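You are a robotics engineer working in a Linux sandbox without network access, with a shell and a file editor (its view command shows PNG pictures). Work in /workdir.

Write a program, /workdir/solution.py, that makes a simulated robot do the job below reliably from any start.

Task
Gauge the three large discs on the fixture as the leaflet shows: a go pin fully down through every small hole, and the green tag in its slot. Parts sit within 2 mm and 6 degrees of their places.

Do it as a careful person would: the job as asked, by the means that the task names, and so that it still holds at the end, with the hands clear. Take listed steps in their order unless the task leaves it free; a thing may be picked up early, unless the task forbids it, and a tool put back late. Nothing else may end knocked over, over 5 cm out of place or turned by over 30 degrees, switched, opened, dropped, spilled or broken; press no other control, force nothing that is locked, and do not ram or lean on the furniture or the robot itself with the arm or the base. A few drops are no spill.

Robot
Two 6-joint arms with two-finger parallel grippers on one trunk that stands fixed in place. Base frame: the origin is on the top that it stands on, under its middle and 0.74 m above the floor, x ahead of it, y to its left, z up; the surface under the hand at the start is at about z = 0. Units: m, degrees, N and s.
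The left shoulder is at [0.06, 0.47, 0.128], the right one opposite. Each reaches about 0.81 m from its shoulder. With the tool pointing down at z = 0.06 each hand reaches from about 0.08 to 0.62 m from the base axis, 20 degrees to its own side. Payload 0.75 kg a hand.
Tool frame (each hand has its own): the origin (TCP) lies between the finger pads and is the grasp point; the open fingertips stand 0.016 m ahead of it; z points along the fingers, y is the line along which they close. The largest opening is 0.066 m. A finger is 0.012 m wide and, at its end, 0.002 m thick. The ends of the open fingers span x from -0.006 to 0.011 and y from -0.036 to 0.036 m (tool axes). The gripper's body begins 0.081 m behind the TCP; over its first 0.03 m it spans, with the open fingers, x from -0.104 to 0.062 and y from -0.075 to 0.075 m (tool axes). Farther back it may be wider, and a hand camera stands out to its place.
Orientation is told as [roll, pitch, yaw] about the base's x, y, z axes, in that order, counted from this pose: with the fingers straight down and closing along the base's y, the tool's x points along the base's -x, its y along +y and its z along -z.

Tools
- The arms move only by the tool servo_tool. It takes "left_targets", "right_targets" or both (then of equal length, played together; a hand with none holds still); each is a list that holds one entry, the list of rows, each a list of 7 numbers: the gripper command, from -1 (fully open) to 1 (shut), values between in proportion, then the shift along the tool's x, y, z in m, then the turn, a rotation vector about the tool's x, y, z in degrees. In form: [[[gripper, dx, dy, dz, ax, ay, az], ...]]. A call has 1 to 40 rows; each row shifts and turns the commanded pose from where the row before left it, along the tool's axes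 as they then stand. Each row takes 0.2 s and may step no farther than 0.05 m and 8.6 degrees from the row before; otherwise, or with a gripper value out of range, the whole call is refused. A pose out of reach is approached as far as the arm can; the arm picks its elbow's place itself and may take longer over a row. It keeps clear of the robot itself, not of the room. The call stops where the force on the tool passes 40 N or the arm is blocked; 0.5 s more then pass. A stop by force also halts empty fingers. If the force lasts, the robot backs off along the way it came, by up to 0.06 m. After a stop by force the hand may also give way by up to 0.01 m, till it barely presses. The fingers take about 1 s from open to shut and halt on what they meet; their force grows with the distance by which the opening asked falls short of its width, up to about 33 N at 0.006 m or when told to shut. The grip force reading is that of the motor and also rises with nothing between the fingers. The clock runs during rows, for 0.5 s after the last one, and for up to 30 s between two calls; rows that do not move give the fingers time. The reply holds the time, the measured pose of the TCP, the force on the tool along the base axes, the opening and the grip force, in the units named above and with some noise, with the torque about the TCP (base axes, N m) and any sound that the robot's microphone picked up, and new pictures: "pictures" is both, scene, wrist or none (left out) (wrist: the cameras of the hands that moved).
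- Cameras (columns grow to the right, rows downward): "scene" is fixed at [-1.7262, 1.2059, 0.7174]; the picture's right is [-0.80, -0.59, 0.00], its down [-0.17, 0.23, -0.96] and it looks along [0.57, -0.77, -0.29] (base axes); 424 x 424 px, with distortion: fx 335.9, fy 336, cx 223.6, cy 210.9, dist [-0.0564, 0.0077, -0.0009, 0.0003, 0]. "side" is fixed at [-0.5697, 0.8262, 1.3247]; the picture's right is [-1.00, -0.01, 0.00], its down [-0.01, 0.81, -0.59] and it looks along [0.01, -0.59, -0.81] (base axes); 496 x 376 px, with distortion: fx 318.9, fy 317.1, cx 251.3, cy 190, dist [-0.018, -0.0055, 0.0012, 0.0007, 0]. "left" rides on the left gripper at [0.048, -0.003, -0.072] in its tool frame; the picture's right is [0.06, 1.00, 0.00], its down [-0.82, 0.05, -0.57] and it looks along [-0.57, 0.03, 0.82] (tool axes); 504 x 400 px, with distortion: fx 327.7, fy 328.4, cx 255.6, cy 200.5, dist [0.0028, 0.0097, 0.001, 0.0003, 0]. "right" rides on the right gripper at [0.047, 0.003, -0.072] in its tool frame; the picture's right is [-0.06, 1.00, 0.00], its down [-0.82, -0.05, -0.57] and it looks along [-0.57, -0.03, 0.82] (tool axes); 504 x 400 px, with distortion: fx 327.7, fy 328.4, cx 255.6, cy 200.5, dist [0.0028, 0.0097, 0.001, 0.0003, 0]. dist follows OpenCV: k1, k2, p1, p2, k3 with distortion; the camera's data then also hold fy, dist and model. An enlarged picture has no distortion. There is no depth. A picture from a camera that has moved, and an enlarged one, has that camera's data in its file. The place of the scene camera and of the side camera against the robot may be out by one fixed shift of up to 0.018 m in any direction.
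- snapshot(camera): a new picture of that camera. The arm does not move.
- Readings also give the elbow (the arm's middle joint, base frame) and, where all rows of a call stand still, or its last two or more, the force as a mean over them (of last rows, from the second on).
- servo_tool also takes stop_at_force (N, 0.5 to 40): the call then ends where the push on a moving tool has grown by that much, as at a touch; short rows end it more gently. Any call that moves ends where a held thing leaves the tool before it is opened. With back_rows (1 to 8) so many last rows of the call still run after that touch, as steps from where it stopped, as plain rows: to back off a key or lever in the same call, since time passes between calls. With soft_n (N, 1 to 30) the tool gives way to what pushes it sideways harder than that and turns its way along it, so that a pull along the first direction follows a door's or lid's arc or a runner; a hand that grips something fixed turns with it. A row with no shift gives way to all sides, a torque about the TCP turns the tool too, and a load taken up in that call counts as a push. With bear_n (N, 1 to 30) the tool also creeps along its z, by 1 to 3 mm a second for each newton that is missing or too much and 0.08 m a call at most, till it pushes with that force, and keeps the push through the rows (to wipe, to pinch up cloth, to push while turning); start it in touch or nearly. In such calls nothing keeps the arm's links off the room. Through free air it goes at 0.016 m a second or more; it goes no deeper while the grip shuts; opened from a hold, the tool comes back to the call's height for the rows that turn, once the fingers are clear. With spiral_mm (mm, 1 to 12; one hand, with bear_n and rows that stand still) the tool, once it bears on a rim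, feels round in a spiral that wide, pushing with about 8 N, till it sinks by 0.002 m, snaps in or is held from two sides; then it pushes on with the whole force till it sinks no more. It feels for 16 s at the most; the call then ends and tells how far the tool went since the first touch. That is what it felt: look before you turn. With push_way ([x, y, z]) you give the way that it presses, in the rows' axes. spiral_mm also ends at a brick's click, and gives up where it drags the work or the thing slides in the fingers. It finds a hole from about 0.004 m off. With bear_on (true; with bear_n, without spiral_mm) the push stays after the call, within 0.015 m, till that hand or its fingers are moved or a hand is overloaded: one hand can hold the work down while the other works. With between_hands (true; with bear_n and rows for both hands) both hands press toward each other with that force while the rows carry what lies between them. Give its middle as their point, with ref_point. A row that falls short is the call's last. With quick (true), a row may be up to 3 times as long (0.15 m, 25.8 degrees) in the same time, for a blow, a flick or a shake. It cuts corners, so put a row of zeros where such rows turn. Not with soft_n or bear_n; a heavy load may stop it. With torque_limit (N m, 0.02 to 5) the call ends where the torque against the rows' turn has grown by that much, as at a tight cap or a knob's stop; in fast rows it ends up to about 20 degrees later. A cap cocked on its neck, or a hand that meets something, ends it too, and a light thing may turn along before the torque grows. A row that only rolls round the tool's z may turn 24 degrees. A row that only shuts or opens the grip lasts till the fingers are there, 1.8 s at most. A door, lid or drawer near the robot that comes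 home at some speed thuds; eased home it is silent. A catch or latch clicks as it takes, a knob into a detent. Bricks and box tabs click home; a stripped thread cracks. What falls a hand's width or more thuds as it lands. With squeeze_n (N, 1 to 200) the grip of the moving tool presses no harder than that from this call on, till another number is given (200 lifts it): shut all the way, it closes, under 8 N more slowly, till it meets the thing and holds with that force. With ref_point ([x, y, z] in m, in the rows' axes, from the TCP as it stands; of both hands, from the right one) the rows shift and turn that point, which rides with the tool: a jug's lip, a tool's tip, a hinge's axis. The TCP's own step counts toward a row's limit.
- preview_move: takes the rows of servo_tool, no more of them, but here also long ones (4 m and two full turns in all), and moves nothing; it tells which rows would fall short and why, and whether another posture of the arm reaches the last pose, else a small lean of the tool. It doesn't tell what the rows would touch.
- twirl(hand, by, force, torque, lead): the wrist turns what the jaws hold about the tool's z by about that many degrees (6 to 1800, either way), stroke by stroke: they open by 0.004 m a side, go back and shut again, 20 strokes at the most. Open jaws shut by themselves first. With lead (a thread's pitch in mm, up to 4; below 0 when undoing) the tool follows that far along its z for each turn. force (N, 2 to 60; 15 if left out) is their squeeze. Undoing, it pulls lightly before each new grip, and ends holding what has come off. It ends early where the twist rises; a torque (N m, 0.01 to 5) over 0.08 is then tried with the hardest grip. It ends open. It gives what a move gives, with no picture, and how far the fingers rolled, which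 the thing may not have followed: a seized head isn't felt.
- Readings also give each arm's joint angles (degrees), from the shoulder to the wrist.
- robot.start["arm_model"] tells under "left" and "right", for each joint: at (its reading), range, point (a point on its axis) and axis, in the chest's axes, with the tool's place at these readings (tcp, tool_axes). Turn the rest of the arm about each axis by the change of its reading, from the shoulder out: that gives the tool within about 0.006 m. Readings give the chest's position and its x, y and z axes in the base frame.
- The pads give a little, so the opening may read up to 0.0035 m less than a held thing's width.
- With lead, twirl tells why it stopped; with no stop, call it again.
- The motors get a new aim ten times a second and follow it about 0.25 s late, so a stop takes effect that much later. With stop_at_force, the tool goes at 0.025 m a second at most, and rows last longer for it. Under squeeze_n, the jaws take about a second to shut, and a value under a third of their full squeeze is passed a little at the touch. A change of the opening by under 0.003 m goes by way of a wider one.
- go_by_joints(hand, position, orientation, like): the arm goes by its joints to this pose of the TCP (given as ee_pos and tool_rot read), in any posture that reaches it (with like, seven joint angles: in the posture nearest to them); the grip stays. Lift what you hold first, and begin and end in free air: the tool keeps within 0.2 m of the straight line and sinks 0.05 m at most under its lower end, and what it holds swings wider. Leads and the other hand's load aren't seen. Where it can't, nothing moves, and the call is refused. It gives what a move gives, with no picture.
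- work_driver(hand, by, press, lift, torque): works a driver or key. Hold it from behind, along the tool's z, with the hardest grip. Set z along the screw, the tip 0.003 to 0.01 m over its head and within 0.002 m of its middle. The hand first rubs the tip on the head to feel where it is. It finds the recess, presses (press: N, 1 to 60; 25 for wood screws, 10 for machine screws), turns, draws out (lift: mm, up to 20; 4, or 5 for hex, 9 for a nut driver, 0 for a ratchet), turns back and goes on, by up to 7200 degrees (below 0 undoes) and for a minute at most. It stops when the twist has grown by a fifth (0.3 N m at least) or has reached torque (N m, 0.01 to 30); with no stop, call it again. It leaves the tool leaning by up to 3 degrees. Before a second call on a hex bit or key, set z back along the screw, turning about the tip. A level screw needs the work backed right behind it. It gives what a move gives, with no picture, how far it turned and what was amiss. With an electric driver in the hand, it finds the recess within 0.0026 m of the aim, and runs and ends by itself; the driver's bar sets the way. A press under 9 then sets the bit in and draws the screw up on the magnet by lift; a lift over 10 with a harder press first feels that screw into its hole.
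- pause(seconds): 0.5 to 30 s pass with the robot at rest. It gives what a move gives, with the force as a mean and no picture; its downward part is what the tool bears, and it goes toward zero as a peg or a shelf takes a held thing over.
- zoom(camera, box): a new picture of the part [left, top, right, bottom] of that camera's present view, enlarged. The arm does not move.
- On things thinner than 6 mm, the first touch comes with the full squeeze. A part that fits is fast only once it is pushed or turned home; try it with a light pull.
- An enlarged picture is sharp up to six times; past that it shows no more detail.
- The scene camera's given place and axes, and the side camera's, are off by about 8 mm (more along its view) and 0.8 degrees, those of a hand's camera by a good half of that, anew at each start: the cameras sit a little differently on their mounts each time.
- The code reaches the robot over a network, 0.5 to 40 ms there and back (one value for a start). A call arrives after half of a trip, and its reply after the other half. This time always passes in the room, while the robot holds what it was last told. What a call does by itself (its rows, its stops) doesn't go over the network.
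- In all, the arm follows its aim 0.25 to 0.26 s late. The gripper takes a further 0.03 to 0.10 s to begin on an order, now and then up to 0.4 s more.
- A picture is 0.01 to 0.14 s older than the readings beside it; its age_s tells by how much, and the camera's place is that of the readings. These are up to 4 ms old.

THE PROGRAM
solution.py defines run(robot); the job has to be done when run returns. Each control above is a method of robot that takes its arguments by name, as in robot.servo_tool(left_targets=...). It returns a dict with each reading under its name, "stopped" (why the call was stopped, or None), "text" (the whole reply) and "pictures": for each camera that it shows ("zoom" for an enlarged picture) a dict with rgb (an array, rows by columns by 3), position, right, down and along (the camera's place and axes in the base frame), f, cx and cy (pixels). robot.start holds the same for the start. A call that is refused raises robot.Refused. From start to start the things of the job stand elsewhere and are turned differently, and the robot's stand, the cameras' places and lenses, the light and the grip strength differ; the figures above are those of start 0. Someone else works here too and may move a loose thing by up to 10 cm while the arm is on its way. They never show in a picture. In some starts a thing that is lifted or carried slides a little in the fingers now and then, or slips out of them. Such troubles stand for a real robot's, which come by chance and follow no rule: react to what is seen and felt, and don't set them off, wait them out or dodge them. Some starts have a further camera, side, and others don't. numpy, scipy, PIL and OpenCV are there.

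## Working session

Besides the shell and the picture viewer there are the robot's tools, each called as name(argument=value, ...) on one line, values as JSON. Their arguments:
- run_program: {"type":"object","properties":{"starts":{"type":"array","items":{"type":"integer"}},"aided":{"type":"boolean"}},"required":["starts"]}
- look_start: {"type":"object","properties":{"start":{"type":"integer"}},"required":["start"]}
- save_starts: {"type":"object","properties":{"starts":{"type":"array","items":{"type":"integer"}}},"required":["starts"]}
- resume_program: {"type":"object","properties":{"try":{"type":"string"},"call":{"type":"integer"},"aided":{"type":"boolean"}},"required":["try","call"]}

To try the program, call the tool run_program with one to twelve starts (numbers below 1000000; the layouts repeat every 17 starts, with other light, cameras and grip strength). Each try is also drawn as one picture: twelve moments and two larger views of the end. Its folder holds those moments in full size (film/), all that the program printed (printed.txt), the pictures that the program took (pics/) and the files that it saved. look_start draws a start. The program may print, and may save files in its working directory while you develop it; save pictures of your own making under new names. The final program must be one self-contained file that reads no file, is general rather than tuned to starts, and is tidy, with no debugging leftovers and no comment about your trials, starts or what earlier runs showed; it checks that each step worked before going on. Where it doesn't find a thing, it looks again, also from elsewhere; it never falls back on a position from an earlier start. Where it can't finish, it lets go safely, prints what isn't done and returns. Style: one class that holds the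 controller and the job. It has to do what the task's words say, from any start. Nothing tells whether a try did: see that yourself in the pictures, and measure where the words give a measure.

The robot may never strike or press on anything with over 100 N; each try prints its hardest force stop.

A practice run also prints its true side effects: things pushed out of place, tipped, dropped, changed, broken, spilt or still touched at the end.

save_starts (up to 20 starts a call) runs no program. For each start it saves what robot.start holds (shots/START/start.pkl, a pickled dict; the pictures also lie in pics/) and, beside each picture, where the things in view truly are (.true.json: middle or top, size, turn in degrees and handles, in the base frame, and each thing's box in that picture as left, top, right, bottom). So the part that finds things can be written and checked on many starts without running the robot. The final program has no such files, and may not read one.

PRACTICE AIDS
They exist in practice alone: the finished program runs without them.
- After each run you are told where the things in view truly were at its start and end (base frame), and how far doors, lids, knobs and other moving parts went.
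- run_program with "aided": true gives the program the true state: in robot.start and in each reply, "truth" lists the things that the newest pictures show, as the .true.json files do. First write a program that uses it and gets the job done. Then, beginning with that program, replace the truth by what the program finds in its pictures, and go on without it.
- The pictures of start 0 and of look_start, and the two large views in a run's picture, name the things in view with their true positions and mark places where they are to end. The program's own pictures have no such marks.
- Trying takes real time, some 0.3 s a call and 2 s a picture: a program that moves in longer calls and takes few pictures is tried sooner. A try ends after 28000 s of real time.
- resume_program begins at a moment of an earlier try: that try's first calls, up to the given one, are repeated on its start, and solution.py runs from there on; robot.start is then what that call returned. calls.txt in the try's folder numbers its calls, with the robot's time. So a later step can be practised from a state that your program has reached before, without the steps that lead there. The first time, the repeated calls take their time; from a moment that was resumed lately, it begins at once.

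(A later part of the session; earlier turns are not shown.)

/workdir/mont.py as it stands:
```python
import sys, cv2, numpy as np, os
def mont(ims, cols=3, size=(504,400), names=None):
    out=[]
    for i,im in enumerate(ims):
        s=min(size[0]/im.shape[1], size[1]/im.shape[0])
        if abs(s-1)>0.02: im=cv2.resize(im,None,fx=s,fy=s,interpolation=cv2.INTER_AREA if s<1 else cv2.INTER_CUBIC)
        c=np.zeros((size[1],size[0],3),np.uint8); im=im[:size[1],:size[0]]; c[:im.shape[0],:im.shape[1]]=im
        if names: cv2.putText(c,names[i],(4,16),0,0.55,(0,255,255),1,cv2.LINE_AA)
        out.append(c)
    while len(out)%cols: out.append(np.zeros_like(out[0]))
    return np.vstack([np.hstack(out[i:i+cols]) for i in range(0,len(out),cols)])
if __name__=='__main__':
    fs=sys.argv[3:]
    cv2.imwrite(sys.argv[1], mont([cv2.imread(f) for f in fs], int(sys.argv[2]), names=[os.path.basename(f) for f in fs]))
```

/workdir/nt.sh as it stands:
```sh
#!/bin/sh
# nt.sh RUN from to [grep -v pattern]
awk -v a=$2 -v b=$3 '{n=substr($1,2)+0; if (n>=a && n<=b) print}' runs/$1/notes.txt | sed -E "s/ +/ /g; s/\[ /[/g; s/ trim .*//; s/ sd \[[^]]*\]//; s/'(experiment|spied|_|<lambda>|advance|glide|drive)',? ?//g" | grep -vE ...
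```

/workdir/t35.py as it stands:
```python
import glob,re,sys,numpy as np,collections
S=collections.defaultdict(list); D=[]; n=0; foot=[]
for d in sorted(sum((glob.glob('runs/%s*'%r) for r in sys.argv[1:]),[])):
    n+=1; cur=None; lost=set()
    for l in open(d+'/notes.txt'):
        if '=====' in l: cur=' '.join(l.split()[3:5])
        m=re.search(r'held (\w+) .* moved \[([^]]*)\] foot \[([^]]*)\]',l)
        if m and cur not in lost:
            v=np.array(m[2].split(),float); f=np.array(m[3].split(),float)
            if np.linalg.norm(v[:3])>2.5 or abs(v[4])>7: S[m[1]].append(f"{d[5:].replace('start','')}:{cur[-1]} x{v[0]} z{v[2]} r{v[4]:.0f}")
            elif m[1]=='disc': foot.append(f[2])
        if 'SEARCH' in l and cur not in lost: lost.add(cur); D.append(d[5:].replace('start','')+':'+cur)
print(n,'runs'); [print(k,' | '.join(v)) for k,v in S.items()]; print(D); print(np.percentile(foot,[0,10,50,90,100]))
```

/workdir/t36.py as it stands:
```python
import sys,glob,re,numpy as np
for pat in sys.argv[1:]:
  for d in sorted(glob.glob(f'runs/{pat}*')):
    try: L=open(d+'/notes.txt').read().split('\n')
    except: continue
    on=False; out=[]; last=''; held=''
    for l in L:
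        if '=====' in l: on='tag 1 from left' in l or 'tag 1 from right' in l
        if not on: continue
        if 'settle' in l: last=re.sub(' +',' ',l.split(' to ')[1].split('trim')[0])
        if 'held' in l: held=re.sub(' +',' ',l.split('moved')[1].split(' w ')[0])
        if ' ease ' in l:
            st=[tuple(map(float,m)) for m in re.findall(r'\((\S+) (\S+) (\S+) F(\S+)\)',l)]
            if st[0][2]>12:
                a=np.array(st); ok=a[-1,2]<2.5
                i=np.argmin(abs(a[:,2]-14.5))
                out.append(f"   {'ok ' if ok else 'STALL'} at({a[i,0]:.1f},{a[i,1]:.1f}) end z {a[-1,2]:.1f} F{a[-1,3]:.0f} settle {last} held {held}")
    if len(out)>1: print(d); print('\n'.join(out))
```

run_program(starts=[315,303,237,306,212,223,301,310], aided=true)

```text
start 315: the program ran to its end; ended at 150 s after 100 calls; force stops 0; side effects: none; picture: runs/034_start315/film.png
truly, at the start (base frame, m): gauged tag middle [0.307, 0.261, 0.041], turned -104.0 degrees; large flange disc middle [0.252, 0.355, 0.027], turned -52.0 degrees; large flange disc middle [0.233, 0.277, 0.027], turned 11.0 degrees; go pin middle [0.243, -0.323, 0.03], turned -68.0 degrees; go pin middle [0.256, -0.357, 0.03], turned -68.0 degrees; large flange disc middle [0.325, 0.337, 0.027], turned -96.0 degrees; go pin middle [0.262, -0.276, 0.03], turned -68.0 degrees; go pin middle [0.276, -0.31, 0.03], turned -68.0 degrees; go pin middle [0.29, -0.343, 0.03], turned -68.0 degrees; leaflet middle [0.489, 0.099, 0.133], turned -93.0 degrees; gauge fixture middle [0.258, -0.01, 0.02], turned -90.0 degrees; pin rack middle [0.243, -0.323, 0.009], turned -68.0 degrees; disc stand middle [0.277, 0.308, 0.016], turned -104.0 degrees
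truly, at the end (base frame, m): gauged tag middle [0.268, -0.123, 0.048], turned -90.0 degrees; large flange disc middle [0.252, 0.355, 0.027], turned -52.0 degrees; go pin middle [0.196, -0.304, 0.03], turned -68.0 degrees; go pin middle [0.209, -0.337, 0.03], turned -68.0 degrees; go pin middle [0.223, -0.37, 0.03], turned -68.0 degrees; large flange disc middle [0.233, 0.277, 0.027], turned 11.0 degrees; go pin middle [0.229, -0.29, 0.03], turned -68.0 degrees; go pin middle [0.243, -0.323, 0.03], turned -68.0 degrees; go pin middle [0.256, -0.357, 0.03], turned -68.0 degrees; large flange disc middle [0.325, 0.337, 0.027], turned -96.0 degrees; go pin middle [0.262, -0.276, 0.03], turned -68.0 degrees; go pin middle [0.276, -0.31, 0.03], turned -68.0 degrees; go pin middle [0.29, -0.343, 0.03], turned -68.0 degrees; pin rack middle [0.243, -0.323, 0.009], turned -68.0 degrees; disc stand middle [0.277, 0.308, 0.016], turned -104.0 degrees; thumb nut middle [0.328, 0.605, 0.008], turned -90.0 degrees
Done: three discs, nine pins and the tag are seated.
tries 5
calls 100 pictures 26 time 149.6

start 303: the program ran to its end; ended at 498 s after 337 calls; force stops 0; side effects: none; picture: runs/034_start303/film.png
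truly, at the start (base frame, m): gauged tag middle [0.256, 0.317, 0.041], turned -99.0 degrees; large flange disc middle [0.193, 0.405, 0.027], turned -47.0 degrees; go pin middle [0.228, -0.212, 0.03], turned -95.0 degrees; large flange disc middle [0.181, 0.326, 0.027], turned 16.0 degrees; go pin middle [0.264, -0.215, 0.03], turned -95.0 degrees; large flange disc middle [0.267, 0.394, 0.027], turned -91.0 degrees; go pin middle [0.3, -0.219, 0.03], turned -95.0 degrees; go pin middle [0.297, -0.254, 0.03], turned -95.0 degrees; leaflet middle [0.437, 0.062, 0.133], turned -88.0 degrees; pin rack middle [0.261, -0.251, 0.009], turned -95.0 degrees; gauge fixture middle [0.158, 0.04, 0.02], turned -90.0 degrees; disc stand middle [0.222, 0.36, 0.016], turned -99.0 degrees
truly, at the end (base frame, m): gauged tag middle [0.168, -0.072, 0.048], turned 90.0 degrees; large flange disc middle [0.193, 0.405, 0.027], turned -47.0 degrees; go pin middle [0.228, -0.212, 0.03], turned -95.0 degrees; go pin middle [0.222, -0.284, 0.03], turned -95.0 degrees; large flange disc middle [0.181, 0.326, 0.027], turned 16.0 degrees; go pin middle [0.264, -0.215, 0.03], turned -95.0 degrees; go pin middle [0.258, -0.287, 0.03], turned -95.0 degrees; large flange disc middle [0.267, 0.394, 0.027], turned -91.0 degrees; go pin middle [0.3, -0.219, 0.03], turned -95.0 degrees; go pin middle [0.297, -0.254, 0.03], turned -95.0 degrees; go pin middle [0.293, -0.29, 0.03], turned -95.0 degrees; disc stand middle [0.222, 0.36, 0.016], turned -99.0 degrees; pin rack middle [0.261, -0.251, 0.009], turned -95.0 degrees; thumb nut middle [0.228, 0.655, 0.008], turned -90.0 degrees; gearbox cover middle [0.133, 0.685, 0.008], turned -86.0 degrees; gauge fixture middle [0.158, 0.04, 0.02],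 turned -90.0 degrees
Done: three discs, nine pins and the tag are seated.
tries 21
calls 337 pictures 86 time 497.9

start 237: the program ran to its end; ended at 750 s after 395 calls; force stops 0; side effects: none; picture: runs/034_start237/film.png
truly, at the start (base frame, m): gauged tag middle [0.111, 0.266, 0.041], turned -67.0 degrees; large flange disc middle [0.012, 0.309, 0.027], turned -15.0 degrees; large flange disc middle [0.043, 0.235, 0.027], turned 48.0 degrees; large flange disc middle [0.081, 0.338, 0.027], turned -59.0 degrees; pin rack middle [0.089, -0.273, 0.009], turned -116.0 degrees; leaflet middle [0.396, -0.018, 0.133], turned -99.0 degrees; gearbox cover middle [0.083, 0.635, 0.008], turned -86.0 degrees; ring gear middle [0.178, 0.78, 0.009], turned -98.0 degrees; disc stand middle [0.059, 0.285, 0.016], turned -67.0 degrees
truly, at the end (base frame, m): gauged tag middle [0.118, -0.123, 0.048], turned -90.0 degrees; large flange disc middle [0.012, 0.309, 0.027], turned -15.0 degrees; large flange disc middle [0.043, 0.235, 0.027], turned 48.0 degrees; large flange disc middle [0.081, 0.338, 0.027], turned -59.0 degrees; go pin middle [0.137, -0.257, 0.03], turned -116.0 degrees; pin rack middle [0.089, -0.273, 0.009], turned -116.0 degrees; disc stand middle [0.06, 0.285, 0.016], turned -67.0 degrees; gearbox cover middle [0.083, 0.635, 0.008], turned -86.0 degrees; leaflet middle [0.363, 0.046, 0.133], turned -115.0 degrees; ring gear middle [0.178, 0.78, 0.009], turned -98.0 degrees; ring gear middle [0.078, 0.78, 0.009], turned -84.0 degrees
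Done: three discs, nine pins and the tag are seated.
tries 33
calls 395 pictures 113 time 750.0

start 306: the program ran to its end; ended at 833 s after 366 calls; force stops 2, the hardest at 48 N; side effects: none; picture: runs/034_start306/film.png
truly, at the start (base frame, m): gauged tag middle [0.199, 0.208, 0.041], turned -102.0 degrees; large flange disc middle [0.142, 0.3, 0.027], turned -50.0 degrees; go pin middle [0.177, -0.358, 0.03], turned -124.0 degrees; large flange disc middle [0.125, 0.221, 0.027], turned 13.0 degrees; go pin middle [0.247, -0.319, 0.03], turned -124.0 degrees; go pin middle [0.207, -0.378, 0.03], turned -124.0 degrees; large flange disc middle [0.215, 0.284, 0.027], turned -94.0 degrees; go pin middle [0.277, -0.339, 0.03], turned -124.0 degrees; go pin middle [0.257, -0.369, 0.03], turned -124.0 degrees; go pin middle [0.236, -0.399, 0.03], turned -124.0 degrees; pin rack middle [0.227, -0.348, 0.009], turned -124.0 degrees; thumb nut middle [0.278, 0.555, 0.008], turned -90.0 degrees; leaflet middle [0.463, -0.185, 0.133], turned -92.0 degrees; thumb nut middle [0.278, 0.62, 0.008], turned -90.0 degrees; gearbox cover middle [0.183, 0.585, 0.008], turned -86.0 degrees; ring gear middle [0.278, 0.73, 0.009], turned -98.0 degrees
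truly, at the end (base frame, m): gauged tag middle [0.323, -0.245, 0.001], turned -90.0 degrees; large flange disc middle [0.142, 0.3, 0.027], turned -50.0 degrees; go pin middle [0.218, -0.298, 0.03], turned -124.0 degrees; go pin middle [0.197, -0.328, 0.03], turned -124.0 degrees; go pin middle [0.177, -0.358, 0.03], turned -124.0 degrees; large flange disc middle [0.125, 0.221, 0.027], turned 13.0 degrees; go pin middle [0.247, -0.319, 0.03], turned -124.0 degrees; go pin middle [0.227, -0.348, 0.03], turned -124.0 degrees; go pin middle [0.207, -0.378, 0.03], turned -124.0 degrees; large flange disc middle [0.215, 0.284, 0.027], turned -94.0 degrees; go pin middle [0.277, -0.339, 0.03], turned -124.0 degrees; go pin middle [0.257, -0.369, 0.03], turned -124.0 degrees; go pin middle [0.236, -0.399, 0.03], turned -124.0 degrees; pin rack middle [0.227, -0.348, 0.009], turned -124.0 degrees; disc stand middle [0.168, 0.253, 0.016], turned -102.0 degrees; thumb nut middle [0.278, 0.555, 0.008], turned -90.0 degrees
Stopped: tag 1 could not be seated. Not done: tag 1.
tries 40
calls 366 pictures 125 time 833.0

start 212: the program ran to its end; ended at 169 s after 113 calls; force stops 0; side effects: none; picture: runs/034_start212/film.png
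truly, at the start (base frame, m): gauged tag middle [0.37, 0.332, 0.041], turned -73.0 degrees; large flange disc middle [0.276, 0.386, 0.027], turned -21.0 degrees; large flange disc middle [0.299, 0.309, 0.027], turned 42.0 degrees; large flange disc middle [0.347, 0.407, 0.027], turned -65.0 degrees; go pin middle [0.289, -0.262, 0.03], turned -119.0 degrees; gauge fixture middle [0.308, 0.04, 0.02], turned -90.0 degrees; pin rack middle [0.24, -0.276, 0.009], turned -119.0 degrees; leaflet middle [0.607, -0.007, 0.133], turned -97.0 degrees; disc stand middle [0.321, 0.357, 0.016], turned -73.0 degrees
truly, at the end (base frame, m): gauged tag middle [0.318, -0.073, 0.048], turned -90.0 degrees; large flange disc middle [0.276, 0.386, 0.027], turned -21.0 degrees; go pin middle [0.191, -0.29, 0.03], turned -119.0 degrees; large flange disc middle [0.298, 0.309, 0.027], turned 42.0 degrees; go pin middle [0.223, -0.308, 0.03], turned -119.0 degrees; large flange disc middle [0.347, 0.407, 0.027], turned -65.0 degrees; go pin middle [0.289, -0.262, 0.03], turned -119.0 degrees; go pin middle [0.272, -0.294, 0.03], turned -119.0 degrees; go pin middle [0.254, -0.325, 0.03], turned -119.0 degrees; pin rack middle [0.24, -0.276, 0.009], turned -119.0 degrees; disc stand middle [0.321, 0.357, 0.016], turned -73.0 degrees; gearbox cover middle [0.283, 0.685, 0.008], turned -86.0 degrees; thumb nut middle [0.378, 0.655, 0.008], turned -90.0 degrees; thumb nut middle [0.378, 0.72, 0.008], turned -90.0 degrees; gauge fixture middle [0.308, 0.04, 0.02], turned -90.0 degrees
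Done: three discs, nine pins and the tag are seated.
tries 6
calls 113 pictures 30 time 169.2

start 223: the program ran to its end; ended at 200 s after 135 calls; force stops 0; side effects: none; picture: runs/034_start223/film.png
truly, at the start (base frame, m): gauged tag middle [0.338, 0.274, 0.041], turned -80.0 degrees; large flange disc middle [0.25, 0.338, 0.027], turned -28.0 degrees; large flange disc middle [0.264, 0.259, 0.027], turned 35.0 degrees; large flange disc middle [0.324, 0.351, 0.027], turned -72.0 degrees; gauge fixture middle [0.308, -0.01, 0.02], turned -90.0 degrees; pin rack middle [0.206, -0.269, 0.009], turned -98.0 degrees; leaflet middle [0.564, 0.083, 0.133], turned -92.0 degrees; disc stand middle [0.292, 0.305, 0.016], turned -80.0 degrees
truly, at the end (base frame, m): gauged tag middle [0.318, -0.122, 0.048], turned 90.0 degrees; large flange disc middle [0.25, 0.338, 0.027], turned -28.0 degrees; go pin middle [0.176, -0.228, 0.03], turned -98.0 degrees; go pin middle [0.17, -0.264, 0.03], turned -98.0 degrees; go pin middle [0.165, -0.299, 0.03], turned -98.0 degrees; large flange disc middle [0.264, 0.259, 0.027], turned 35.0 degrees; go pin middle [0.211, -0.233, 0.03], turned -98.0 degrees; go pin middle [0.206, -0.269, 0.03], turned -98.0 degrees; go pin middle [0.201, -0.305, 0.03], turned -98.0 degrees; large flange disc middle [0.324, 0.351, 0.027], turned -72.0 degrees; go pin middle [0.247, -0.239, 0.03], turned -98.0 degrees; go pin middle [0.242, -0.274, 0.03], turned -98.0 degrees; go pin middle [0.236, -0.31, 0.03], turned -98.0 degrees; pin rack middle [0.206, -0.269, 0.009], turned -98.0 degrees; disc stand middle [0.292, 0.305, 0.016], turned -80.0 degrees; gearbox cover middle [0.283, 0.635, 0.008], turned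 -86.0 degrees
Done: three discs, nine pins and the tag are seated.
tries 7
calls 135 pictures 33 time 200.1

start 301: the program ran to its end; ended at 747 s after 580 calls; force stops 0; side effects: none; picture: runs/034_start301/film.png
truly, at the start (base frame, m): gauged tag middle [0.074, 0.2, 0.041], turned -123.0 degrees; large flange disc middle [0.01, 0.239, 0.027], turned -8.0 degrees; pin rack middle [0.128, -0.314, 0.009], turned -82.0 degrees; ring gear middle [0.228, 0.73, 0.009], turned -98.0 degrees
truly, at the end (base frame, m): gauged tag middle [0.365, -0.302, 0.001], turned -1.0 degrees; large flange disc middle [0.01, 0.239, 0.027], turned -8.0 degrees; go pin middle [0.122, -0.278, 0.03], turned -82.0 degrees; go pin middle [0.128, -0.314, 0.03], turned -82.0 degrees; go pin middle [0.158, -0.273, 0.03], turned -82.0 degrees; go pin middle [0.163, -0.309, 0.03], turned -82.0 degrees; go pin middle [0.168, -0.344, 0.03], turned -82.0 degrees; pin rack middle [0.128, -0.314, 0.009], turned -82.0 degrees; disc stand middle [0.061, 0.254, 0.016], turned -123.0 degrees; leaflet middle [0.433, 0.136, 0.133], turned -98.0 degrees; ring gear middle [0.228, 0.73, 0.009], turned -98.0 degrees; ring gear middle [0.128, 0.73, 0.009], turned -84.0 degrees; gauge fixture middle [0.158, -0.06, 0.02], turned -90.0 degrees
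Stopped: tag 1 could not be seated. Not done: tag 1.
tries 40
calls 580 pictures 159 time 746.8

start 310: the program ran to its end; ended at 151 s after 95 calls; force stops 0; side effects: none; picture: runs/034_start310/film.png
truly, at the start (base frame, m): gauged tag middle [0.251, 0.26, 0.041], turned -94.0 degrees; large flange disc middle [0.181, 0.344, 0.027], turned -42.0 degrees; large flange disc middle [0.176, 0.264, 0.027], turned 21.0 degrees; large flange disc middle [0.256, 0.338, 0.027], turned -86.0 degrees; leaflet middle [0.495, 0.11, 0.133], turned -97.0 degrees; gauge fixture middle [0.308, 0.04, 0.02], turned -90.0 degrees; pin rack middle [0.183, -0.244, 0.009], turned -125.0 degrees; disc stand middle [0.213, 0.301, 0.016], turned -94.0 degrees
truly, at the end (base frame, m): gauged tag middle [0.318, -0.073, 0.048], turned 90.0 degrees; large flange disc middle [0.181, 0.344, 0.027], turned -42.0 degrees; go pin middle [0.174, -0.194, 0.03], turned -125.0 degrees; go pin middle [0.154, -0.223, 0.03], turned -125.0 degrees; go pin middle [0.133, -0.253, 0.03], turned -125.0 degrees; large flange disc middle [0.176, 0.264, 0.027], turned 21.0 degrees; go pin middle [0.204, -0.214, 0.03], turned -125.0 degrees; go pin middle [0.183, -0.244, 0.03], turned -125.0 degrees; go pin middle [0.163, -0.273, 0.03], turned -125.0 degrees; large flange disc middle [0.256, 0.338, 0.027], turned -86.0 degrees; go pin middle [0.233, -0.235, 0.03], turned -125.0 degrees; go pin middle [0.213, -0.264, 0.03], turned -125.0 degrees; go pin middle [0.192, -0.294, 0.03], turned -125.0 degrees; disc stand middle [0.213, 0.301, 0.016], turned -94.0 degrees; pin rack middle [0.183, -0.244, 0.009], turned -125.0 degrees; gearbox cover middle [0.283, 0.685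, 0.008], turned -86.0 degrees
Done: three discs, nine pins and the tag are seated.
tries 5
calls 95 pictures 25 time 151.0
```

```bash
cd /workdir && W=190 ./nt.sh 034_start306 25 140 "see (left|right)|=====|ease \(-?0.[01] -?0.[01] -" | head -64; grep STOPPED runs/034_start306/notes.txt | cut -c1-250
```

```text
[29 p11] ease (0.6 0.5 37.4 F4) (1.4 -1.4 29.4 F4) (0.7 -1.2 22.6 F5) (0.2 0.4 13.7 F4) (-0.7 0.6 5.7 F4) (-0.1 0.1 -0.8 F4)
[30 p11] fingers 0 1.3 32.9
[34 p12] LAY tag 1 lean 30.09
[35 p12] settle True 0 from [3.5 2.2 -1.7] to [3.5 2.2 -1.7] [0.7 -1. -0.5]
[39 p12] ease (3.5 2.2 18.3 F4) (3.6 1.7 14.6 F4) (2.1 0.8 8.7 F4) (0.7 -0.0 2.8 F4) (0.3 -0.6 -0.1 F4)
[40 p12] fingers 66.0 65.9 0.1
[44 p12] LAY done True [116. -94. 22.] tilt 69 way 60
[44 p12] SEARCH tag 1
[46 p13] stray 2164 0.8 [112.6 -49. 9.1] tilt 117 way -37
[49 p15] stray 1940 0.82 [110.3 -53.1 -0.7] tilt 89 way 60
[49 p15] PLAN left tag cost 11.69 lean -50.0 heading -119.82 q [74. 27. 103. 55. 32. -90.] strain 0.08 gap -3.23
[49 p15] PLAN right tag cost 12.27 lean 70.0 heading 58.05 q [80. 37. 79. 6. 82. 21.] strain 0.2 gap -3.23
[49 p15] PLAN left tag cost 11.69 lean -50.0 heading -119.82 q [74. 27. 103. 55. 32. -90.] strain 0.08 gap -3.23
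[52 p17] stray 1 0.74 [110.1 -53.1 1.4] tilt 90 way 60 moved [-2.2 0.2 0. 0. 1.8 2.1]
[55 p17] settle True 2 from [3.8 1.7 -4.2] to [1.7 1.6 -0.2] [0.2 -0.2 0.2]
[57 p19] stray 1 0.66 [110.1 -51.7 2.1] tilt 90 way 61 moved [-0.7 0.7 1.2 -0.7 -0.8 -0.5]
[57 p19] settle True 0 from [1.9 0.2 -1. ] to [1.9 0.2 -1. ] [-0.3 0.7 -0.4]
[65 p19] ease (1.9 0.3 30.9 F3) (0.0 1.8 26.9 F4) (-0.2 2.2 20.7 F4) (-0.8 1.2 15.2 F3) (-0.9 0.4 9.7 F4) (-0.9 0.1 6.6 F4) (-1.1 -0.4 3.5 F6) (-0.2 -1.4 3.3 F10) (0.0 -1.5 3.3 F12)
[66 p19] fingers 0 48.6 32.9
[68 p21] stray 1 0.64 [113.3 -55.4 1.5] tilt 90 way 59 moved [0.6 -4.6 -1.6 1.4 0.8 0.2]
[70 p21] LAY tag 1 lean -49.49
[71 p21] settle True 0 from [-2.5 3.9 -4.2] to [-2.5 3.9 -4.2] [0.7 0.9 -0.5]
[74 p21] ease (-2.5 3.9 15.8 F4) (-2.3 3.6 7.8 F-1) (-2.1 2.4 3.6 F1) (-1.4 0.9 -0.5 F0)
[75 p21] fingers 66.0 65.9 0.1
[80 p21] LAY done True [307. -39. -0.] tilt 35 way -3
[80 p21] SEARCH tag 1
[82 p22] stray 3504 0.81 [329.4 -32.2 16.3] tilt 107 way -85
[85 p24] stray 2052 0.82 [335.7 -37.5 3. ] tilt 88 way 0
[85 p24] PLAN left tag cost 11.23 lean 130.0 heading -0.33 q [74. 46. 69. -47. 62. 95.] strain 0.04 gap 1.02
[85 p24] PLAN right tag cost 11.2 lean 130.0 heading -2.61 q [71. 33. 93. -53. 53. 107.] strain 0.01 gap 1.02
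[86 p24] PLAN right tag cost 11.2 lean 130.0 heading -2.61 q [71. 33. 93. -53. 53. 107.] strain 0.01 gap 1.02
[89 p26] stray 1 0.56 [330.1 -37.5 -1.5] tilt 90 way -3 moved [4.5 4.1 -3.8 0.5 1.4 0.1]
[90 p26] settle True 0 from [2.4 0.1 0.8] to [2.4 0.1 0.8] [-0.3 -0.3 -0.4]
[92 p28] stray 1 0.6 [330.8 -37.7 -1. ] tilt 89 way 177 moved [-0.5 -0.1 0.7 -179.8 -0.1 2.3]
[92 p28] SEARCH tag 1
[94 p29] stray 3380 0.79 [335.2 -43.2 1.8] tilt 86 way -3
[97 p31] stray 1856 0.83 [334.8 -43.4 4. ] tilt 88 way -2
[97 p31] PLAN left tag cost 11.75 lean -110.0 heading -180.69 q [68. 46. 61. -22. 65. -104.] strain 0.05 gap 2.08
[97 p31] PLAN right tag cost 11.72 lean -110.0 heading -181.61 q [65. 33. 86. -25. 55. -100.] strain 0.01 gap 2.08
[97 p31] PLAN right tag cost 11.72 lean -110.0 heading -181.61 q [65. 33. 86. -25. 55. -100.] strain 0.01 gap 2.08
[100 p33] stray 1 0.74 [333.6 -41.8 1.3] tilt 92 way -1 moved [2.7 1.6 -1.4 -0.7 3.7 -0. ]
[103 p33] settle True 2 from [2.5 0.4 2.4] to [-0.4 0.9 0.2] [0.2 -0.3 -0.2]
[105 p35] stray 1 0.7 [333.8 -41.2 2.4] tilt 90 way -1 moved [-1.1 0.5 0.2 0.1 -1.7 0.5]
[105 p35] settle True 0 from [-0.1 0.6 -1.6] to [-0.1 0.6 -1.6] [-0.4 1.4 -0.1]
[112 p35] ease (-0.2 0.6 30.4 F1) (-0.5 -0.6 27.2 F4) (-0.6 -0.4 21.3 F4) (-0.2 0.7 17.9 F5) (0.0 0.9 14.3 F4) (0.0 0.7 10.5 F4) (-0.2 1.0 5.3 F4) (-0.6 0.8 4.3 F12)
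[113 p35] fingers 0 48.6 32.8
[115 p37] stray 1 0.66 [333.2 -37.8 2.9] tilt 89 way -1 moved [-0.6 3.4 -0.7 -0.4 -0.7 0.5]
[117 p37] LAY tag 1 lean -108.21
[119 p37] settle True 1 from [-0.4 1.7 5.4] to [0.2 1.4 2.5] [0.2 -0. 0. ]
[125 p37] ease (0.2 1.4 22.5 F2) (-0.8 0.3 18.0 F5) (-0.7 0.5 14.9 F5) (-0.0 0.6 10.7 F4) (0.4 0.5 6.2 F4) (-0.2 0.1 2.2 F5) (0.2 0.4 -0.7 F6)
[126 p37] fingers 66.0 65.9 0.1
[130 p37] LAY done True [276. -259. 0.] tilt 88 way 15
[130 p37] SEARCH tag 1
[132 p38] stray 3160 0.78 [302.2 -253.5 3.2] tilt 90 way 15
[135 p40] stray 2052 0.77 [302.6 -251.4 3.1] tilt 87 way 15
[135 p40] PLAN left tag cost 123.55 lean -100.0 heading -164.85 q [74. 72. 11. -13. 95. -92.] strain 56.27 gap 0.88
[135 p40] PLAN right tag cost 10.07 lean 55.0 heading 15.24 q [35. 28. 98. 9. 84. 17.] strain 0.0 gap 0.88
[135 p40] PLAN right tag cost 10.07 lean 55.0 heading 15.24 q [35. 28. 98. 9. 84. 17.] strain 0.0 gap 0.88
[138 p42] stray 1 0.77 [301.3 -251.2 2.5] tilt 90 way 15 moved [0.6 0.6 -1.2 -0.2 3. 1.4]
[139 p42] STOPPED ['work', 'pick', 'move', ] stopped in row 3 (right hand): the force on the tool passed its limit at 48 N (the readings are from after the stop); the commanded pose is now t
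[139 p42] SEARCH tag 1
[139 p42] STOPPED ['experiment', 'work', 'spied', '_', '<lambda>', 'advance', 'pick', 'move', 'glide', 'drive'] stopped in row 3 (right hand): the force on the tool passed its limit at 48 N (the readings are from after the stop); the commanded pose i
[192 p61] STOPPED ['experiment', 'work', 'spied', '_', '<lambda>', 'advance', 'pick', 'move', 'glide', 'drive'] stopped in row 3 (right hand): the force on the tool passed its limit at 41 N (the readings are from after the stop); the commanded pose i
```

```bash
cd /workdir && python t36.py 034_start301 034_start303 034_start237 | cut -c1-150 | awk 'NR<=14 || (NR>=34 && NR<=48) || NR>=52'; grep -hE "PLAN|LAY" runs/034_start301/notes.txt | sed -E 's/ +/ /g' | cut -c1-130 | head -8
```

```text
runs/034_start301
   ok  at(-0.5,1.2) end z 0.3 F7 settle [-1. 2. -2.4] [1.1 0.1 0.1]  held 
   STALL at(-0.5,1.2) end z 13.1 F13 settle [-0.3 -0.9 0.3] [ 0. -0.1 -0.3]  held  [-0.3 0. -0.2 -0. -0.3 0. ] foot [23.9 0. 38.4]
   STALL at(-0.9,-0.5) end z 13.0 F9 settle [-0.6 -0.2 0.2] [-0.1 0.1 -0.1]  held  [-0.4 0. -0.2 -0. -0.4 0. ] foot [23.8 0. 38.5]
   STALL at(-1.1,1.0) end z 14.3 F10 settle [-0.3 -0. 0.5] [-0.2 -0.4 0.2]  held  [-0.4 0. -0.2 -0. -0.5 0. ] foot [23.7 0. 38.6]
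   STALL at(-0.6,0.6) end z 13.2 F10 settle [0.2 0.1 0.4] [-0.2 0.1 0.2]  held  [-0.5 0. -0.4 0. -0.6 -0. ] foot [23.6 0. 38.4]
   STALL at(0.0,0.8) end z 14.5 F9 settle [ 0.4 -0.5 0.7] [ 0.1 -0.1 -0.5]  held  [-0.5 0. -0.3 -0. -0.6 0. ] foot [23.6 0. 38.4]
   STALL at(-0.9,0.4) end z 13.0 F10 settle [0.4 0. 0.5] [ 0.2 0.1 -0.1]  held  [-0.5 0. -0.4 -0. -0.6 0. ] foot [23.6 0. 38.4]
   STALL at(-0.8,1.1) end z 14.5 F10 settle [-0.2 -0.2 0. ] [-0.1 0.2 -0. ]  held  [-0.7 0. -0.4 -0. -0.7 0. ] foot [23.4 0. 38.4]
   STALL at(-1.5,0.0) end z 14.0 F10 settle [-0. 0.4 1.3] [ 0.1 -0.3 0. ]  held  [-0.7 0. -0.5 -0. -0.7 0. ] foot [23.4 0. 38.4]
   STALL at(-0.4,1.5) end z 14.1 F9 settle [-0.4 -0.1 0. ] [-0.1 -0. 0.1]  held  [-1. 0. -0.7 -0. -1. 0. ] foot [22.9 0. 38.2]
   STALL at(0.4,1.0) end z 12.1 F10 settle [ 0.6 -0.2 0.2] [ 0. -0. -0.2]  held  [-0.9 0. -0.7 -0. -0.9 0. ] foot [23. 0. 38.2]
   ok  at(-0.8,1.5) end z 1.8 F8 settle [1.8 1.3 2.8] [ 0.5 0.1 -0.5]  held  [-0.9 0. -0.7 -0. -0.9 0. ] foot [23. 0. 38.2]
   STALL at(-1.3,0.9) end z 15.2 F9 settle [-0.5 0.1 -0. ] [-0. -0.2 -0. ]  held  [-0. 0. 0.1 -0. -0.1 0. ] foot [19. 0. 40.8]
   ok  at(-0.6,-3.8) end z -1.1 F4 settle [-1. -3.4 -0.8] [-0.8 -0.2 -0.6]  held  [-0.1 0. -0.1 -0. -1.3 -0. ] foot [17.6 0.1 40.8]
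runs/034_start303
   ok  at(-0.7,-0.2) end z -0.4 F4 settle [-3. -1.2 3.6] [ 0.2 -1. -0.1]  held 
   STALL at(-0.6,-0.0) end z 8.1 F9 settle [ 0.1 0.5 -0.3] [-0. 0.2 0.1]  held  [ 0.2 0. -0.2 -0. 0.1 0. ] foot [-1.9 0. 51.3]
   STALL at(-0.4,0.2) end z 8.8 F10 settle [ 0.2 0.8 -1.3] [ 0. 0.1 -0. ]  held  [ 0.3 0. -0.5 -0. -1.2 0. ] foot [-2.8 0. 50.9]
   STALL at(-0.7,-0.4) end z 9.8 F10 settle [-0.2 0.1 0.6] [ 0.4 -0.1 -0.4]  held  [ 0. -0. 0. -0. 0.1 0. ] foot [-2.7 0. 49.8]
   STALL at(-0.4,-0.4) end z 9.6 F10 settle [ 0.4 0.5 -0.2] [ 0. 0.3 -0.1]  held  [-0.1 -0. 0.2 -0. -0.2 0. ] foot [-4.1 0. 49.8]
   STALL at(-0.5,0.4) end z 9.2 F10 settle [-0.1 -0.5 0.9] [-0.2 0.1 -0. ]  held  [-1. 0. 0.9 -0. -0.3 0. ] foot [-7.6 0. 51.3]
   STALL at(-0.0,0.8) end z 8.8 F12 settle [ 0.3 0.6 -0.2] [0.1 0. 0.1]  held  [-0.1 0. 0.1 -0. -0. 0. ] foot [-7.9 0.1 51.8]
   STALL at(-0.8,1.9) end z 8.9 F11 settle [-0.1 0.1 0.3] [ 0. -0. 0.1]  held  [-0.1 0. 0.1 -0. -0.1 0. ] foot [-7.9 0.1 51.7]
   STALL at(-0.3,0.7) end z 9.0 F11 settle [ 0.1 -0.9 1.2] [-0. 0.2 -0.1]  held  [-0. 0. 0. -0. -0. 0.] foot [-8. 0.1 51.6]
   STALL at(-0.1,1.0) end z 9.1 F10 settle [-0.1 -0.1 0.6] [0.1 0.2 0.1]  held  [-0.1 0. 0. -0. -0. -0. ] foot [-8. 0.1 51.6]
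   STALL at(-0.3,2.2) end z 9.6 F10 settle [0.1 0.5 0.5] [0.1 0.2 0.3]  held  [ 0.7 0. -0.7 -0. 0.5 0. ] foot [-6.9 0.1 51. ]
   ok  at(-1.7,1.7) end z 2.3 F9 settle [-3. 1.5 0.7] [ 0.1 0.3 -0.1]  held  [ 0.7 0. -0.7 -0. 0.5 0. ] foot [-6.9 0.1 51. ]
   STALL at(1.1,-1.0) end z 14.4 F8 settle [0.4 0.1 0.4] [ 0. 0.1 -0.1]  held  [ 0.2 -0. 0.3 -0.2 -0.6 0.8] foot [24.9 0.4 39.4]
[20 p9] PLAN left tag cost 0.45 lean 30.0 heading -123.37 q [ 68. -18. 150. 42. 38. -87.] strain 0.08 gap 17.07
[36 p12] LAY tag 1 lean 29.98
[47 p12] LAY done True [266. -14. 19.] tilt 59 way 136
[52 p15] PLAN left tag cost 8.74 lean 110.0 heading -44.65 q [ 72. 22. 96. -14. 45. 36.] strain 0.01 gap 32.44
[52 p15] PLAN right tag cost 7.38 lean 45.0 heading -44.0 q [51. 35. 84. 50. 66. 70.] strain 0.01 gap 31.29
[53 p15] PLAN right tag cost 7.38 lean 45.0 heading -44.0 q [51. 35. 84. 50. 66. 70.] strain 0.01 gap 31.29
[219 p61] LAY tag 1 lean 46.37
[231 p61] LAY done True [ 341. -368. 30.] tilt 97 way -60Traceback (most recent call last):
  File "/workdir/t36.py", line 11, in <module>
    if 'held' in l: held=re.sub(' +',' ',l.split('moved')[1].split(' w ')[0])
                                         ~~~~~~~~~~~~~~~~^^^
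IndexError: list index out of range
```

```bash
cd /workdir && W=140 ./nt.sh 034_start306 139 260 "see (left|right)|=====|ease \(-?0.[01] -?0.[01] -|PLAN left|stray [0-9]{3}" | head -40; python - <<'E'
import pickle,numpy as np
D=pickle.load(open('runs/034_start306/log.pkl','rb'))
for n in (138,139):
    d=D['log'][n]; print(d.get('text','')[:700]); print(d['call'])
E
python show.py 034_start306 3 0.8 39 41 43; python t35.py 029 030 031 2>&1 | tail -15 | cut -c1-200
```

```text
[139 p42] STOPPED ['work', 'pick', 'move', ] stopped in row 3 (right hand): the force on the tool passed its limit at 48 N (the readings are
[139 p42] SEARCH tag 1
[144 p45] PLAN right tag cost 11.71 lean 115.0 heading 15.5 q [50. 1. 137. -34. 26. 64.] strain 0.1 gap 1.06
[144 p45] PLAN right tag cost 11.71 lean 115.0 heading 15.5 q [50. 1. 137. -34. 26. 64.] strain 0.1 gap 1.06
[147 p47] stray 1 0.56 [301.1 -250.1 4.6] tilt 87 way -166 moved [-1.5 0.7 -1. -178.8 -0.2 3.9]
[147 p47] SEARCH tag 1
[152 p50] PLAN right tag cost 12.03 lean -110.0 heading -164.63 q [49. 2. 135. -26. 30. -125.] strain 0.05 gap 0.47
[152 p50] PLAN right tag cost 12.03 lean -110.0 heading -164.63 q [49. 2. 135. -26. 30. -125.] strain 0.05 gap 0.47
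[155 p52] stray 1 0.71 [302.5 -251.1 2.6] tilt 89 way 15 moved [0.6 -0.2 0.1 0. -1.1 2.1]
[156 p52] settle True 0 from [0.9 0.1 1.1] to [0.9 0.1 1.1] [0.2 -0.2 -0.2]
[158 p54] stray 1 0.69 [302.4 -251.2 2.5] tilt 89 way 15 moved [0.1 -0.1 -0.1 0.1 0.1 0.3]
[158 p54] settle True 0 from [1. 0.2 1.4] to [1. 0.2 1.4] [0.1 -0.5 -0.1]
[166 p54] ease (0.9 0.3 33.4 F4) (0.4 0.1 28.7 F4) (-0.6 -0.6 24.3 F5) (-0.3 -0.6 19.8 F5) (-1.0 0.6 15.3 F4) (-0.8 1.7 11.3 F5) (-0.3 0.6 7
[167 p54] fingers 0 48.6 32.5
[169 p56] stray 1 0.67 [302.7 -253.8 2.6] tilt 89 way 16 moved [-0.1 -2.5 -0.5 -0.9 -0. -0.2]
[171 p56] LAY tag 1 lean -110.95
[173 p56] settle True 0 from [-2.1 2. -1.6] to [-2.1 2. -1.6] [0.4 0. 0. ]
[178 p56] ease (-2.1 2.0 18.4 F4) (-1.1 2.0 14.4 F4) (-1.0 0.5 10.4 F6) (-0.2 0.4 7.7 F4) (-0.4 0.1 2.8 F5) (0.3 0.2 0.3 F6)
[179 p56] fingers 66.0 65.9 0.1
[183 p56] LAY done True [313. -446. 1.] tilt 86 way 45
[183 p56] SEARCH tag 1
[188 p59] PLAN right tag cost 8.26 lean 50.0 heading 45.8 q [21. 23. 110. -14. 81. -19.] strain 0.0 gap -1.17
[188 p59] PLAN right tag cost 8.26 lean 50.0 heading 45.8 q [21. 23. 110. -14. 81. -19.] strain 0.0 gap -1.17
[191 p61] stray 1 0.7 [333.5 -425.8 1.8] tilt 91 way 45 moved [-1.2 0. 1.2 0.3 4.6 -1. ]
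[192 p61] STOPPED ['work', 'pick', 'move', ] stopped in row 3 (right hand): the force on the tool passed its limit at 41 N (the readings are
[192 p61] SEARCH tag 1
[197 p64] PLAN right tag cost 9.76 lean 50.0 heading 45.43 q [21. 26. 108. -15. 84. -18.] strain 0.0 gap -0.34
[197 p64] PLAN right tag cost 9.76 lean 50.0 heading 45.43 q [21. 26. 108. -15. 84. -18.] strain 0.0 gap -0.34
[200 p66] stray 1 0.78 [333.3 -425.6 2.4] tilt 89 way 45 moved [-0.8 -0.4 1.4 -0. -1.1 -0.6]
[202 p66] settle True 1 from [-1.1 3.5 6.1] to [2.1 1.6 4.1] [0.6 -1. -0.4]
[204 p68] stray 1 0.7 [333.5 -425.7 2.2] tilt 90 way 45 moved [0.3 -0.2 0.2 0.1 0.8 -0.3]
[205 p68] settle True 1 from [1.8 1.6 4.5] to [1.5 0.4 3.1] [0.5 -0.4 -0. ]
[207 p68] ease (1.5 0.4 35.1 F3) (0.4 0.3 33.0 F9) (0.5 0.3 32.7 F12)
[212 p68] SEARCH tag 1
[217 p71] PLAN right tag cost 12.42 lean 50.0 heading 45.34 q [22. 25. 108. -16. 83. -16.] strain 0.0 gap -1.59
[217 p71] PLAN right tag cost 12.42 lean 50.0 heading 45.34 q [22. 25. 108. -16. 83. -16.] strain 0.0 gap -1.59
[220 p73] stray 1 0.79 [333.2 -426. 2.2] tilt 89 way 45 moved [-1.8 -0.3 0.5 -0.2 -0.5 0.8]
[222 p73] settle True 1 from [-2.6 1.1 1.1] to [0.6 0.5 0.3] [0. -0.2 -0. ]
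[224 p75] stray 1 0.7 [333.3 -426. 2.2] tilt 90 way 45 moved [-0. -0. 0. 0.1 0.6 -0.2]
[224 p75] settle True 0 from [0.5 0.5 0.5] to [0.5 0.5 0.5] [0.5 -0.7 0. ]
2.37 times; it has an f, cx and cy of its own
('zoom', {'camera': 'right', 'box': [146, 59, 356, 226]})
time: 268.8
left_ee_pos: [0.2122, 0.3955, 0.1964]
left_tool_rot: [-3.7, -1.8, -28.2]
left_force: [0.7, -0.6, 0.1]
left_ft_torque: [-0.02, -0.02, -0.02]
left_gripper_width: 0.0659
left_gripper_force: 0.0
left_joint angles: [21.6, -37.6, 0.0, 128.8, 3.8, 87.4, -6.8]
left_elbow: [-0.0661, 0.5199, 0.4019]
right_ee_pos: [0.3134, -0.2384, 0.0668]
right_tool_rot: [-4.1, 31.4, 11.1]
right_force: [-2.2, -2.4, 1.2]
right_ft_torque: [0.1, -0.04, -0.02]
right_gripper_width: 0.0659
right_gripper_force: 0.2
right_joint angles: [37.0, 24.0, 0.0, 94.0, 9.4, 92.3, 22.5]
right_elbow: [0.2008, -0.3638, 0.3781]
right joints allow a turn about the tool's z of: [150.0, -190.0]
chest position: [-0.0, 0.0, 0.128]
c
('servo_tool', {'right_targets': [[[-1.0, 0.0083, -0.0013, 0.0075, -0.58, 2.47, -0.74], [-1.0, -0.0197, 0.0014, 0.0287, 0.01, 0.02, -0.1], [-1.0, 0.0, 0.0, 0.0, -0.0, -0.0, -0.0]]]})
32 runs
disc 029_212:1 x1.8 z3.6 r-0 | 029_223:2 x0.4 z5.3 r0 | 029_250:3 x-3.1 z0.8 r20 | 030_201:2 x4.7 z0.9 r2 | 030_206:3 x0.5 z2.8 r-0 | 030_222:1 x-3.3 z0.6 r-2 | 030_237:1 x5.1 z1.7 r2 | 031_305:1 x-2.
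pin 029_212:8 x2.9 z5.4 r2 | 031_307:5 x1.9 z3.4 r1
tag 031_302:1 x-0.4 z1.0 r12 | 031_302:1 x-0.0 z-0.5 r-12
['029_222:disc 2', '029_223:disc 1', '029_227:disc 2', '029_237:disc 1']
[ 7.3  7.9  9.  11.6 16. ]
```

View /workdir/my/a.png

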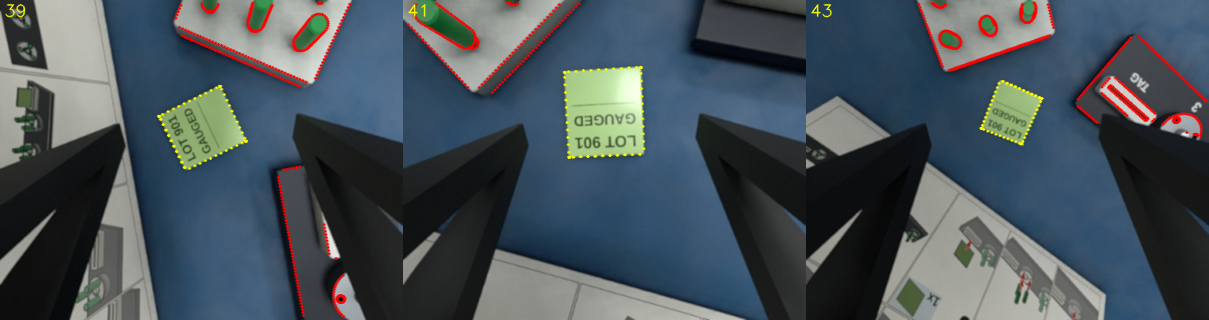

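```bash
cd /workdir && for r in $(ls runs | cut -c1-3 | sort -u); do n=$(ls -d runs/${r}_*/notes.txt 2>/dev/null | wc -l); [ $n = 0 ] && continue; dv=$(grep -l "DEV SLIP" runs/${r}_*/notes.txt | wc -l); p=$(cat runs/${r}_*/notes.txt | grep -c "pin [0-9] from right"); echo "$r n=$n devslip=$dv pinputs=$p: $(grep -oE "SEARCH (disc|pin|tag) [0-9]" runs/${r}_*/notes.txt | sort -u | sed -E 's/runs.[0-9]+_start//; s/.notes.txt:SEARCH//' | tr '\n' ',' | cut -c1-150)"; done; python - <<'E'
import json,glob,numpy as np
for s in range(17):
    T={}
    for x in glob.glob(f'shots/{s}/pics/*.true.json'):
        d=json.load(open(x)); t=d if isinstance(d,list) else d.get('things',d)
        for k in t: T.setdefault(k['name'],k)
    f=np.array(T['gauge fixture']['centre']); l=T.get('leaflet')
    print(s,(1000*f[:2]).round(),l and ((1000*(np.array(l['centre'])-f))[:2].round(),l['size'],l['yaw']))
E
```

```text
007 n=1 devslip=0 pinputs=0: 
008 n=4 devslip=0 pinputs=0: 
009 n=1 devslip=0 pinputs=0: 
010 n=1 devslip=0 pinputs=0: 
011 n=3 devslip=0 pinputs=23: 
012 n=2 devslip=0 pinputs=19: 
013 n=8 devslip=0 pinputs=80: 
014 n=1 devslip=0 pinputs=0: 
015 n=1 devslip=0 pinputs=0: 
016 n=1 devslip=0 pinputs=0: 
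017 n=1 devslip=0 pinputs=0: 
018 n=12 devslip=0 pinputs=114: 
019 n=6 devslip=6 pinputs=42: 
020 n=4 devslip=4 pinputs=43: 106 disc 1,106 disc 2,106 disc 3,106 pin 1,106 pin 3,106 pin 5,106 pin 8,106 pin 9,106 tag 1,107 disc 1,107 disc 2,107 disc 3,107 pin 1,107 pin 3,107 
021 n=12 devslip=0 pinputs=102: 201 disc 2,206 disc 3,
022 n=1 devslip=0 pinputs=0: 
023 n=1 devslip=0 pinputs=0: SEARCH disc 2,
024 n=12 devslip=11 pinputs=0: 110 disc 1,110 disc 2,110 disc 3,111 disc 1,111 disc 2,112 disc 1,112 disc 2,112 disc 3,113 disc 1,114 disc 1,114 disc 2,114 disc 3,115 disc 1,117 dis
025 n=8 devslip=8 pinputs=0: 111 disc 1,113 disc 1,113 disc 2,113 disc 3,115 disc 1,115 disc 2,115 disc 3,116 disc 1,116 disc 2,116 disc 3,117 disc 1,117 disc 2,117 disc 3,118 dis
026 n=12 devslip=0 pinputs=115: 210 pin 1,
027 n=1 devslip=0 pinputs=0: 
028 n=1 devslip=0 pinputs=0: 
029 n=12 devslip=0 pinputs=111: 222 disc 2,223 disc 1,227 disc 2,237 disc 1,
030 n=8 devslip=0 pinputs=75: 
031 n=12 devslip=0 pinputs=111: 
033 n=4 devslip=0 pinputs=39: 314 tag 1,
034 n=8 devslip=0 pinputs=0: 212 tag 1,223 tag 1,237 tag 1,301 tag 1,303 tag 1,306 tag 1,310 tag 1,315 tag 1,
0 [208. -60.] (array([ 255., -125.]), [0.42, 0.193, 0.265], -92.0)
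1 [258. -10.] (array([255.,   9.]), [0.42, 0.193, 0.265], -95.0)
2 [308. -10.] (array([256.,  93.]), [0.42, 0.193, 0.265], -92.0)
3 [258. -10.] (array([231.,  91.]), [0.42, 0.193, 0.265], -80.0)
4 [308.  40.] (array([187.,  70.]), [0.42, 0.193, 0.265], -97.0)
5 [308. -10.] (array([258.,  10.]), [0.42, 0.193, 0.265], -99.0)
6 [158. -10.] (array([189.,  82.]), [0.42, 0.193, 0.265], -92.0)
7 [258.  40.] (array([273.,  52.]), [0.42, 0.193, 0.265], -94.0)
8 [308.  40.] (array([299., -46.]), [0.42, 0.193, 0.265], -97.0)
9 [258. -10.] (array([231., 109.]), [0.42, 0.193, 0.265], -93.0)
10 [158.  40.] (array([289., -94.]), [0.42, 0.193, 0.265], -80.0)
11 [158. -10.] (array([246.,  83.]), [0.42, 0.193, 0.265], -91.0)
12 [158. -60.] NoneTraceback (most recent call last):
  File "<stdin>", line 7, in <module>
KeyError: 'gauge fixture'
```

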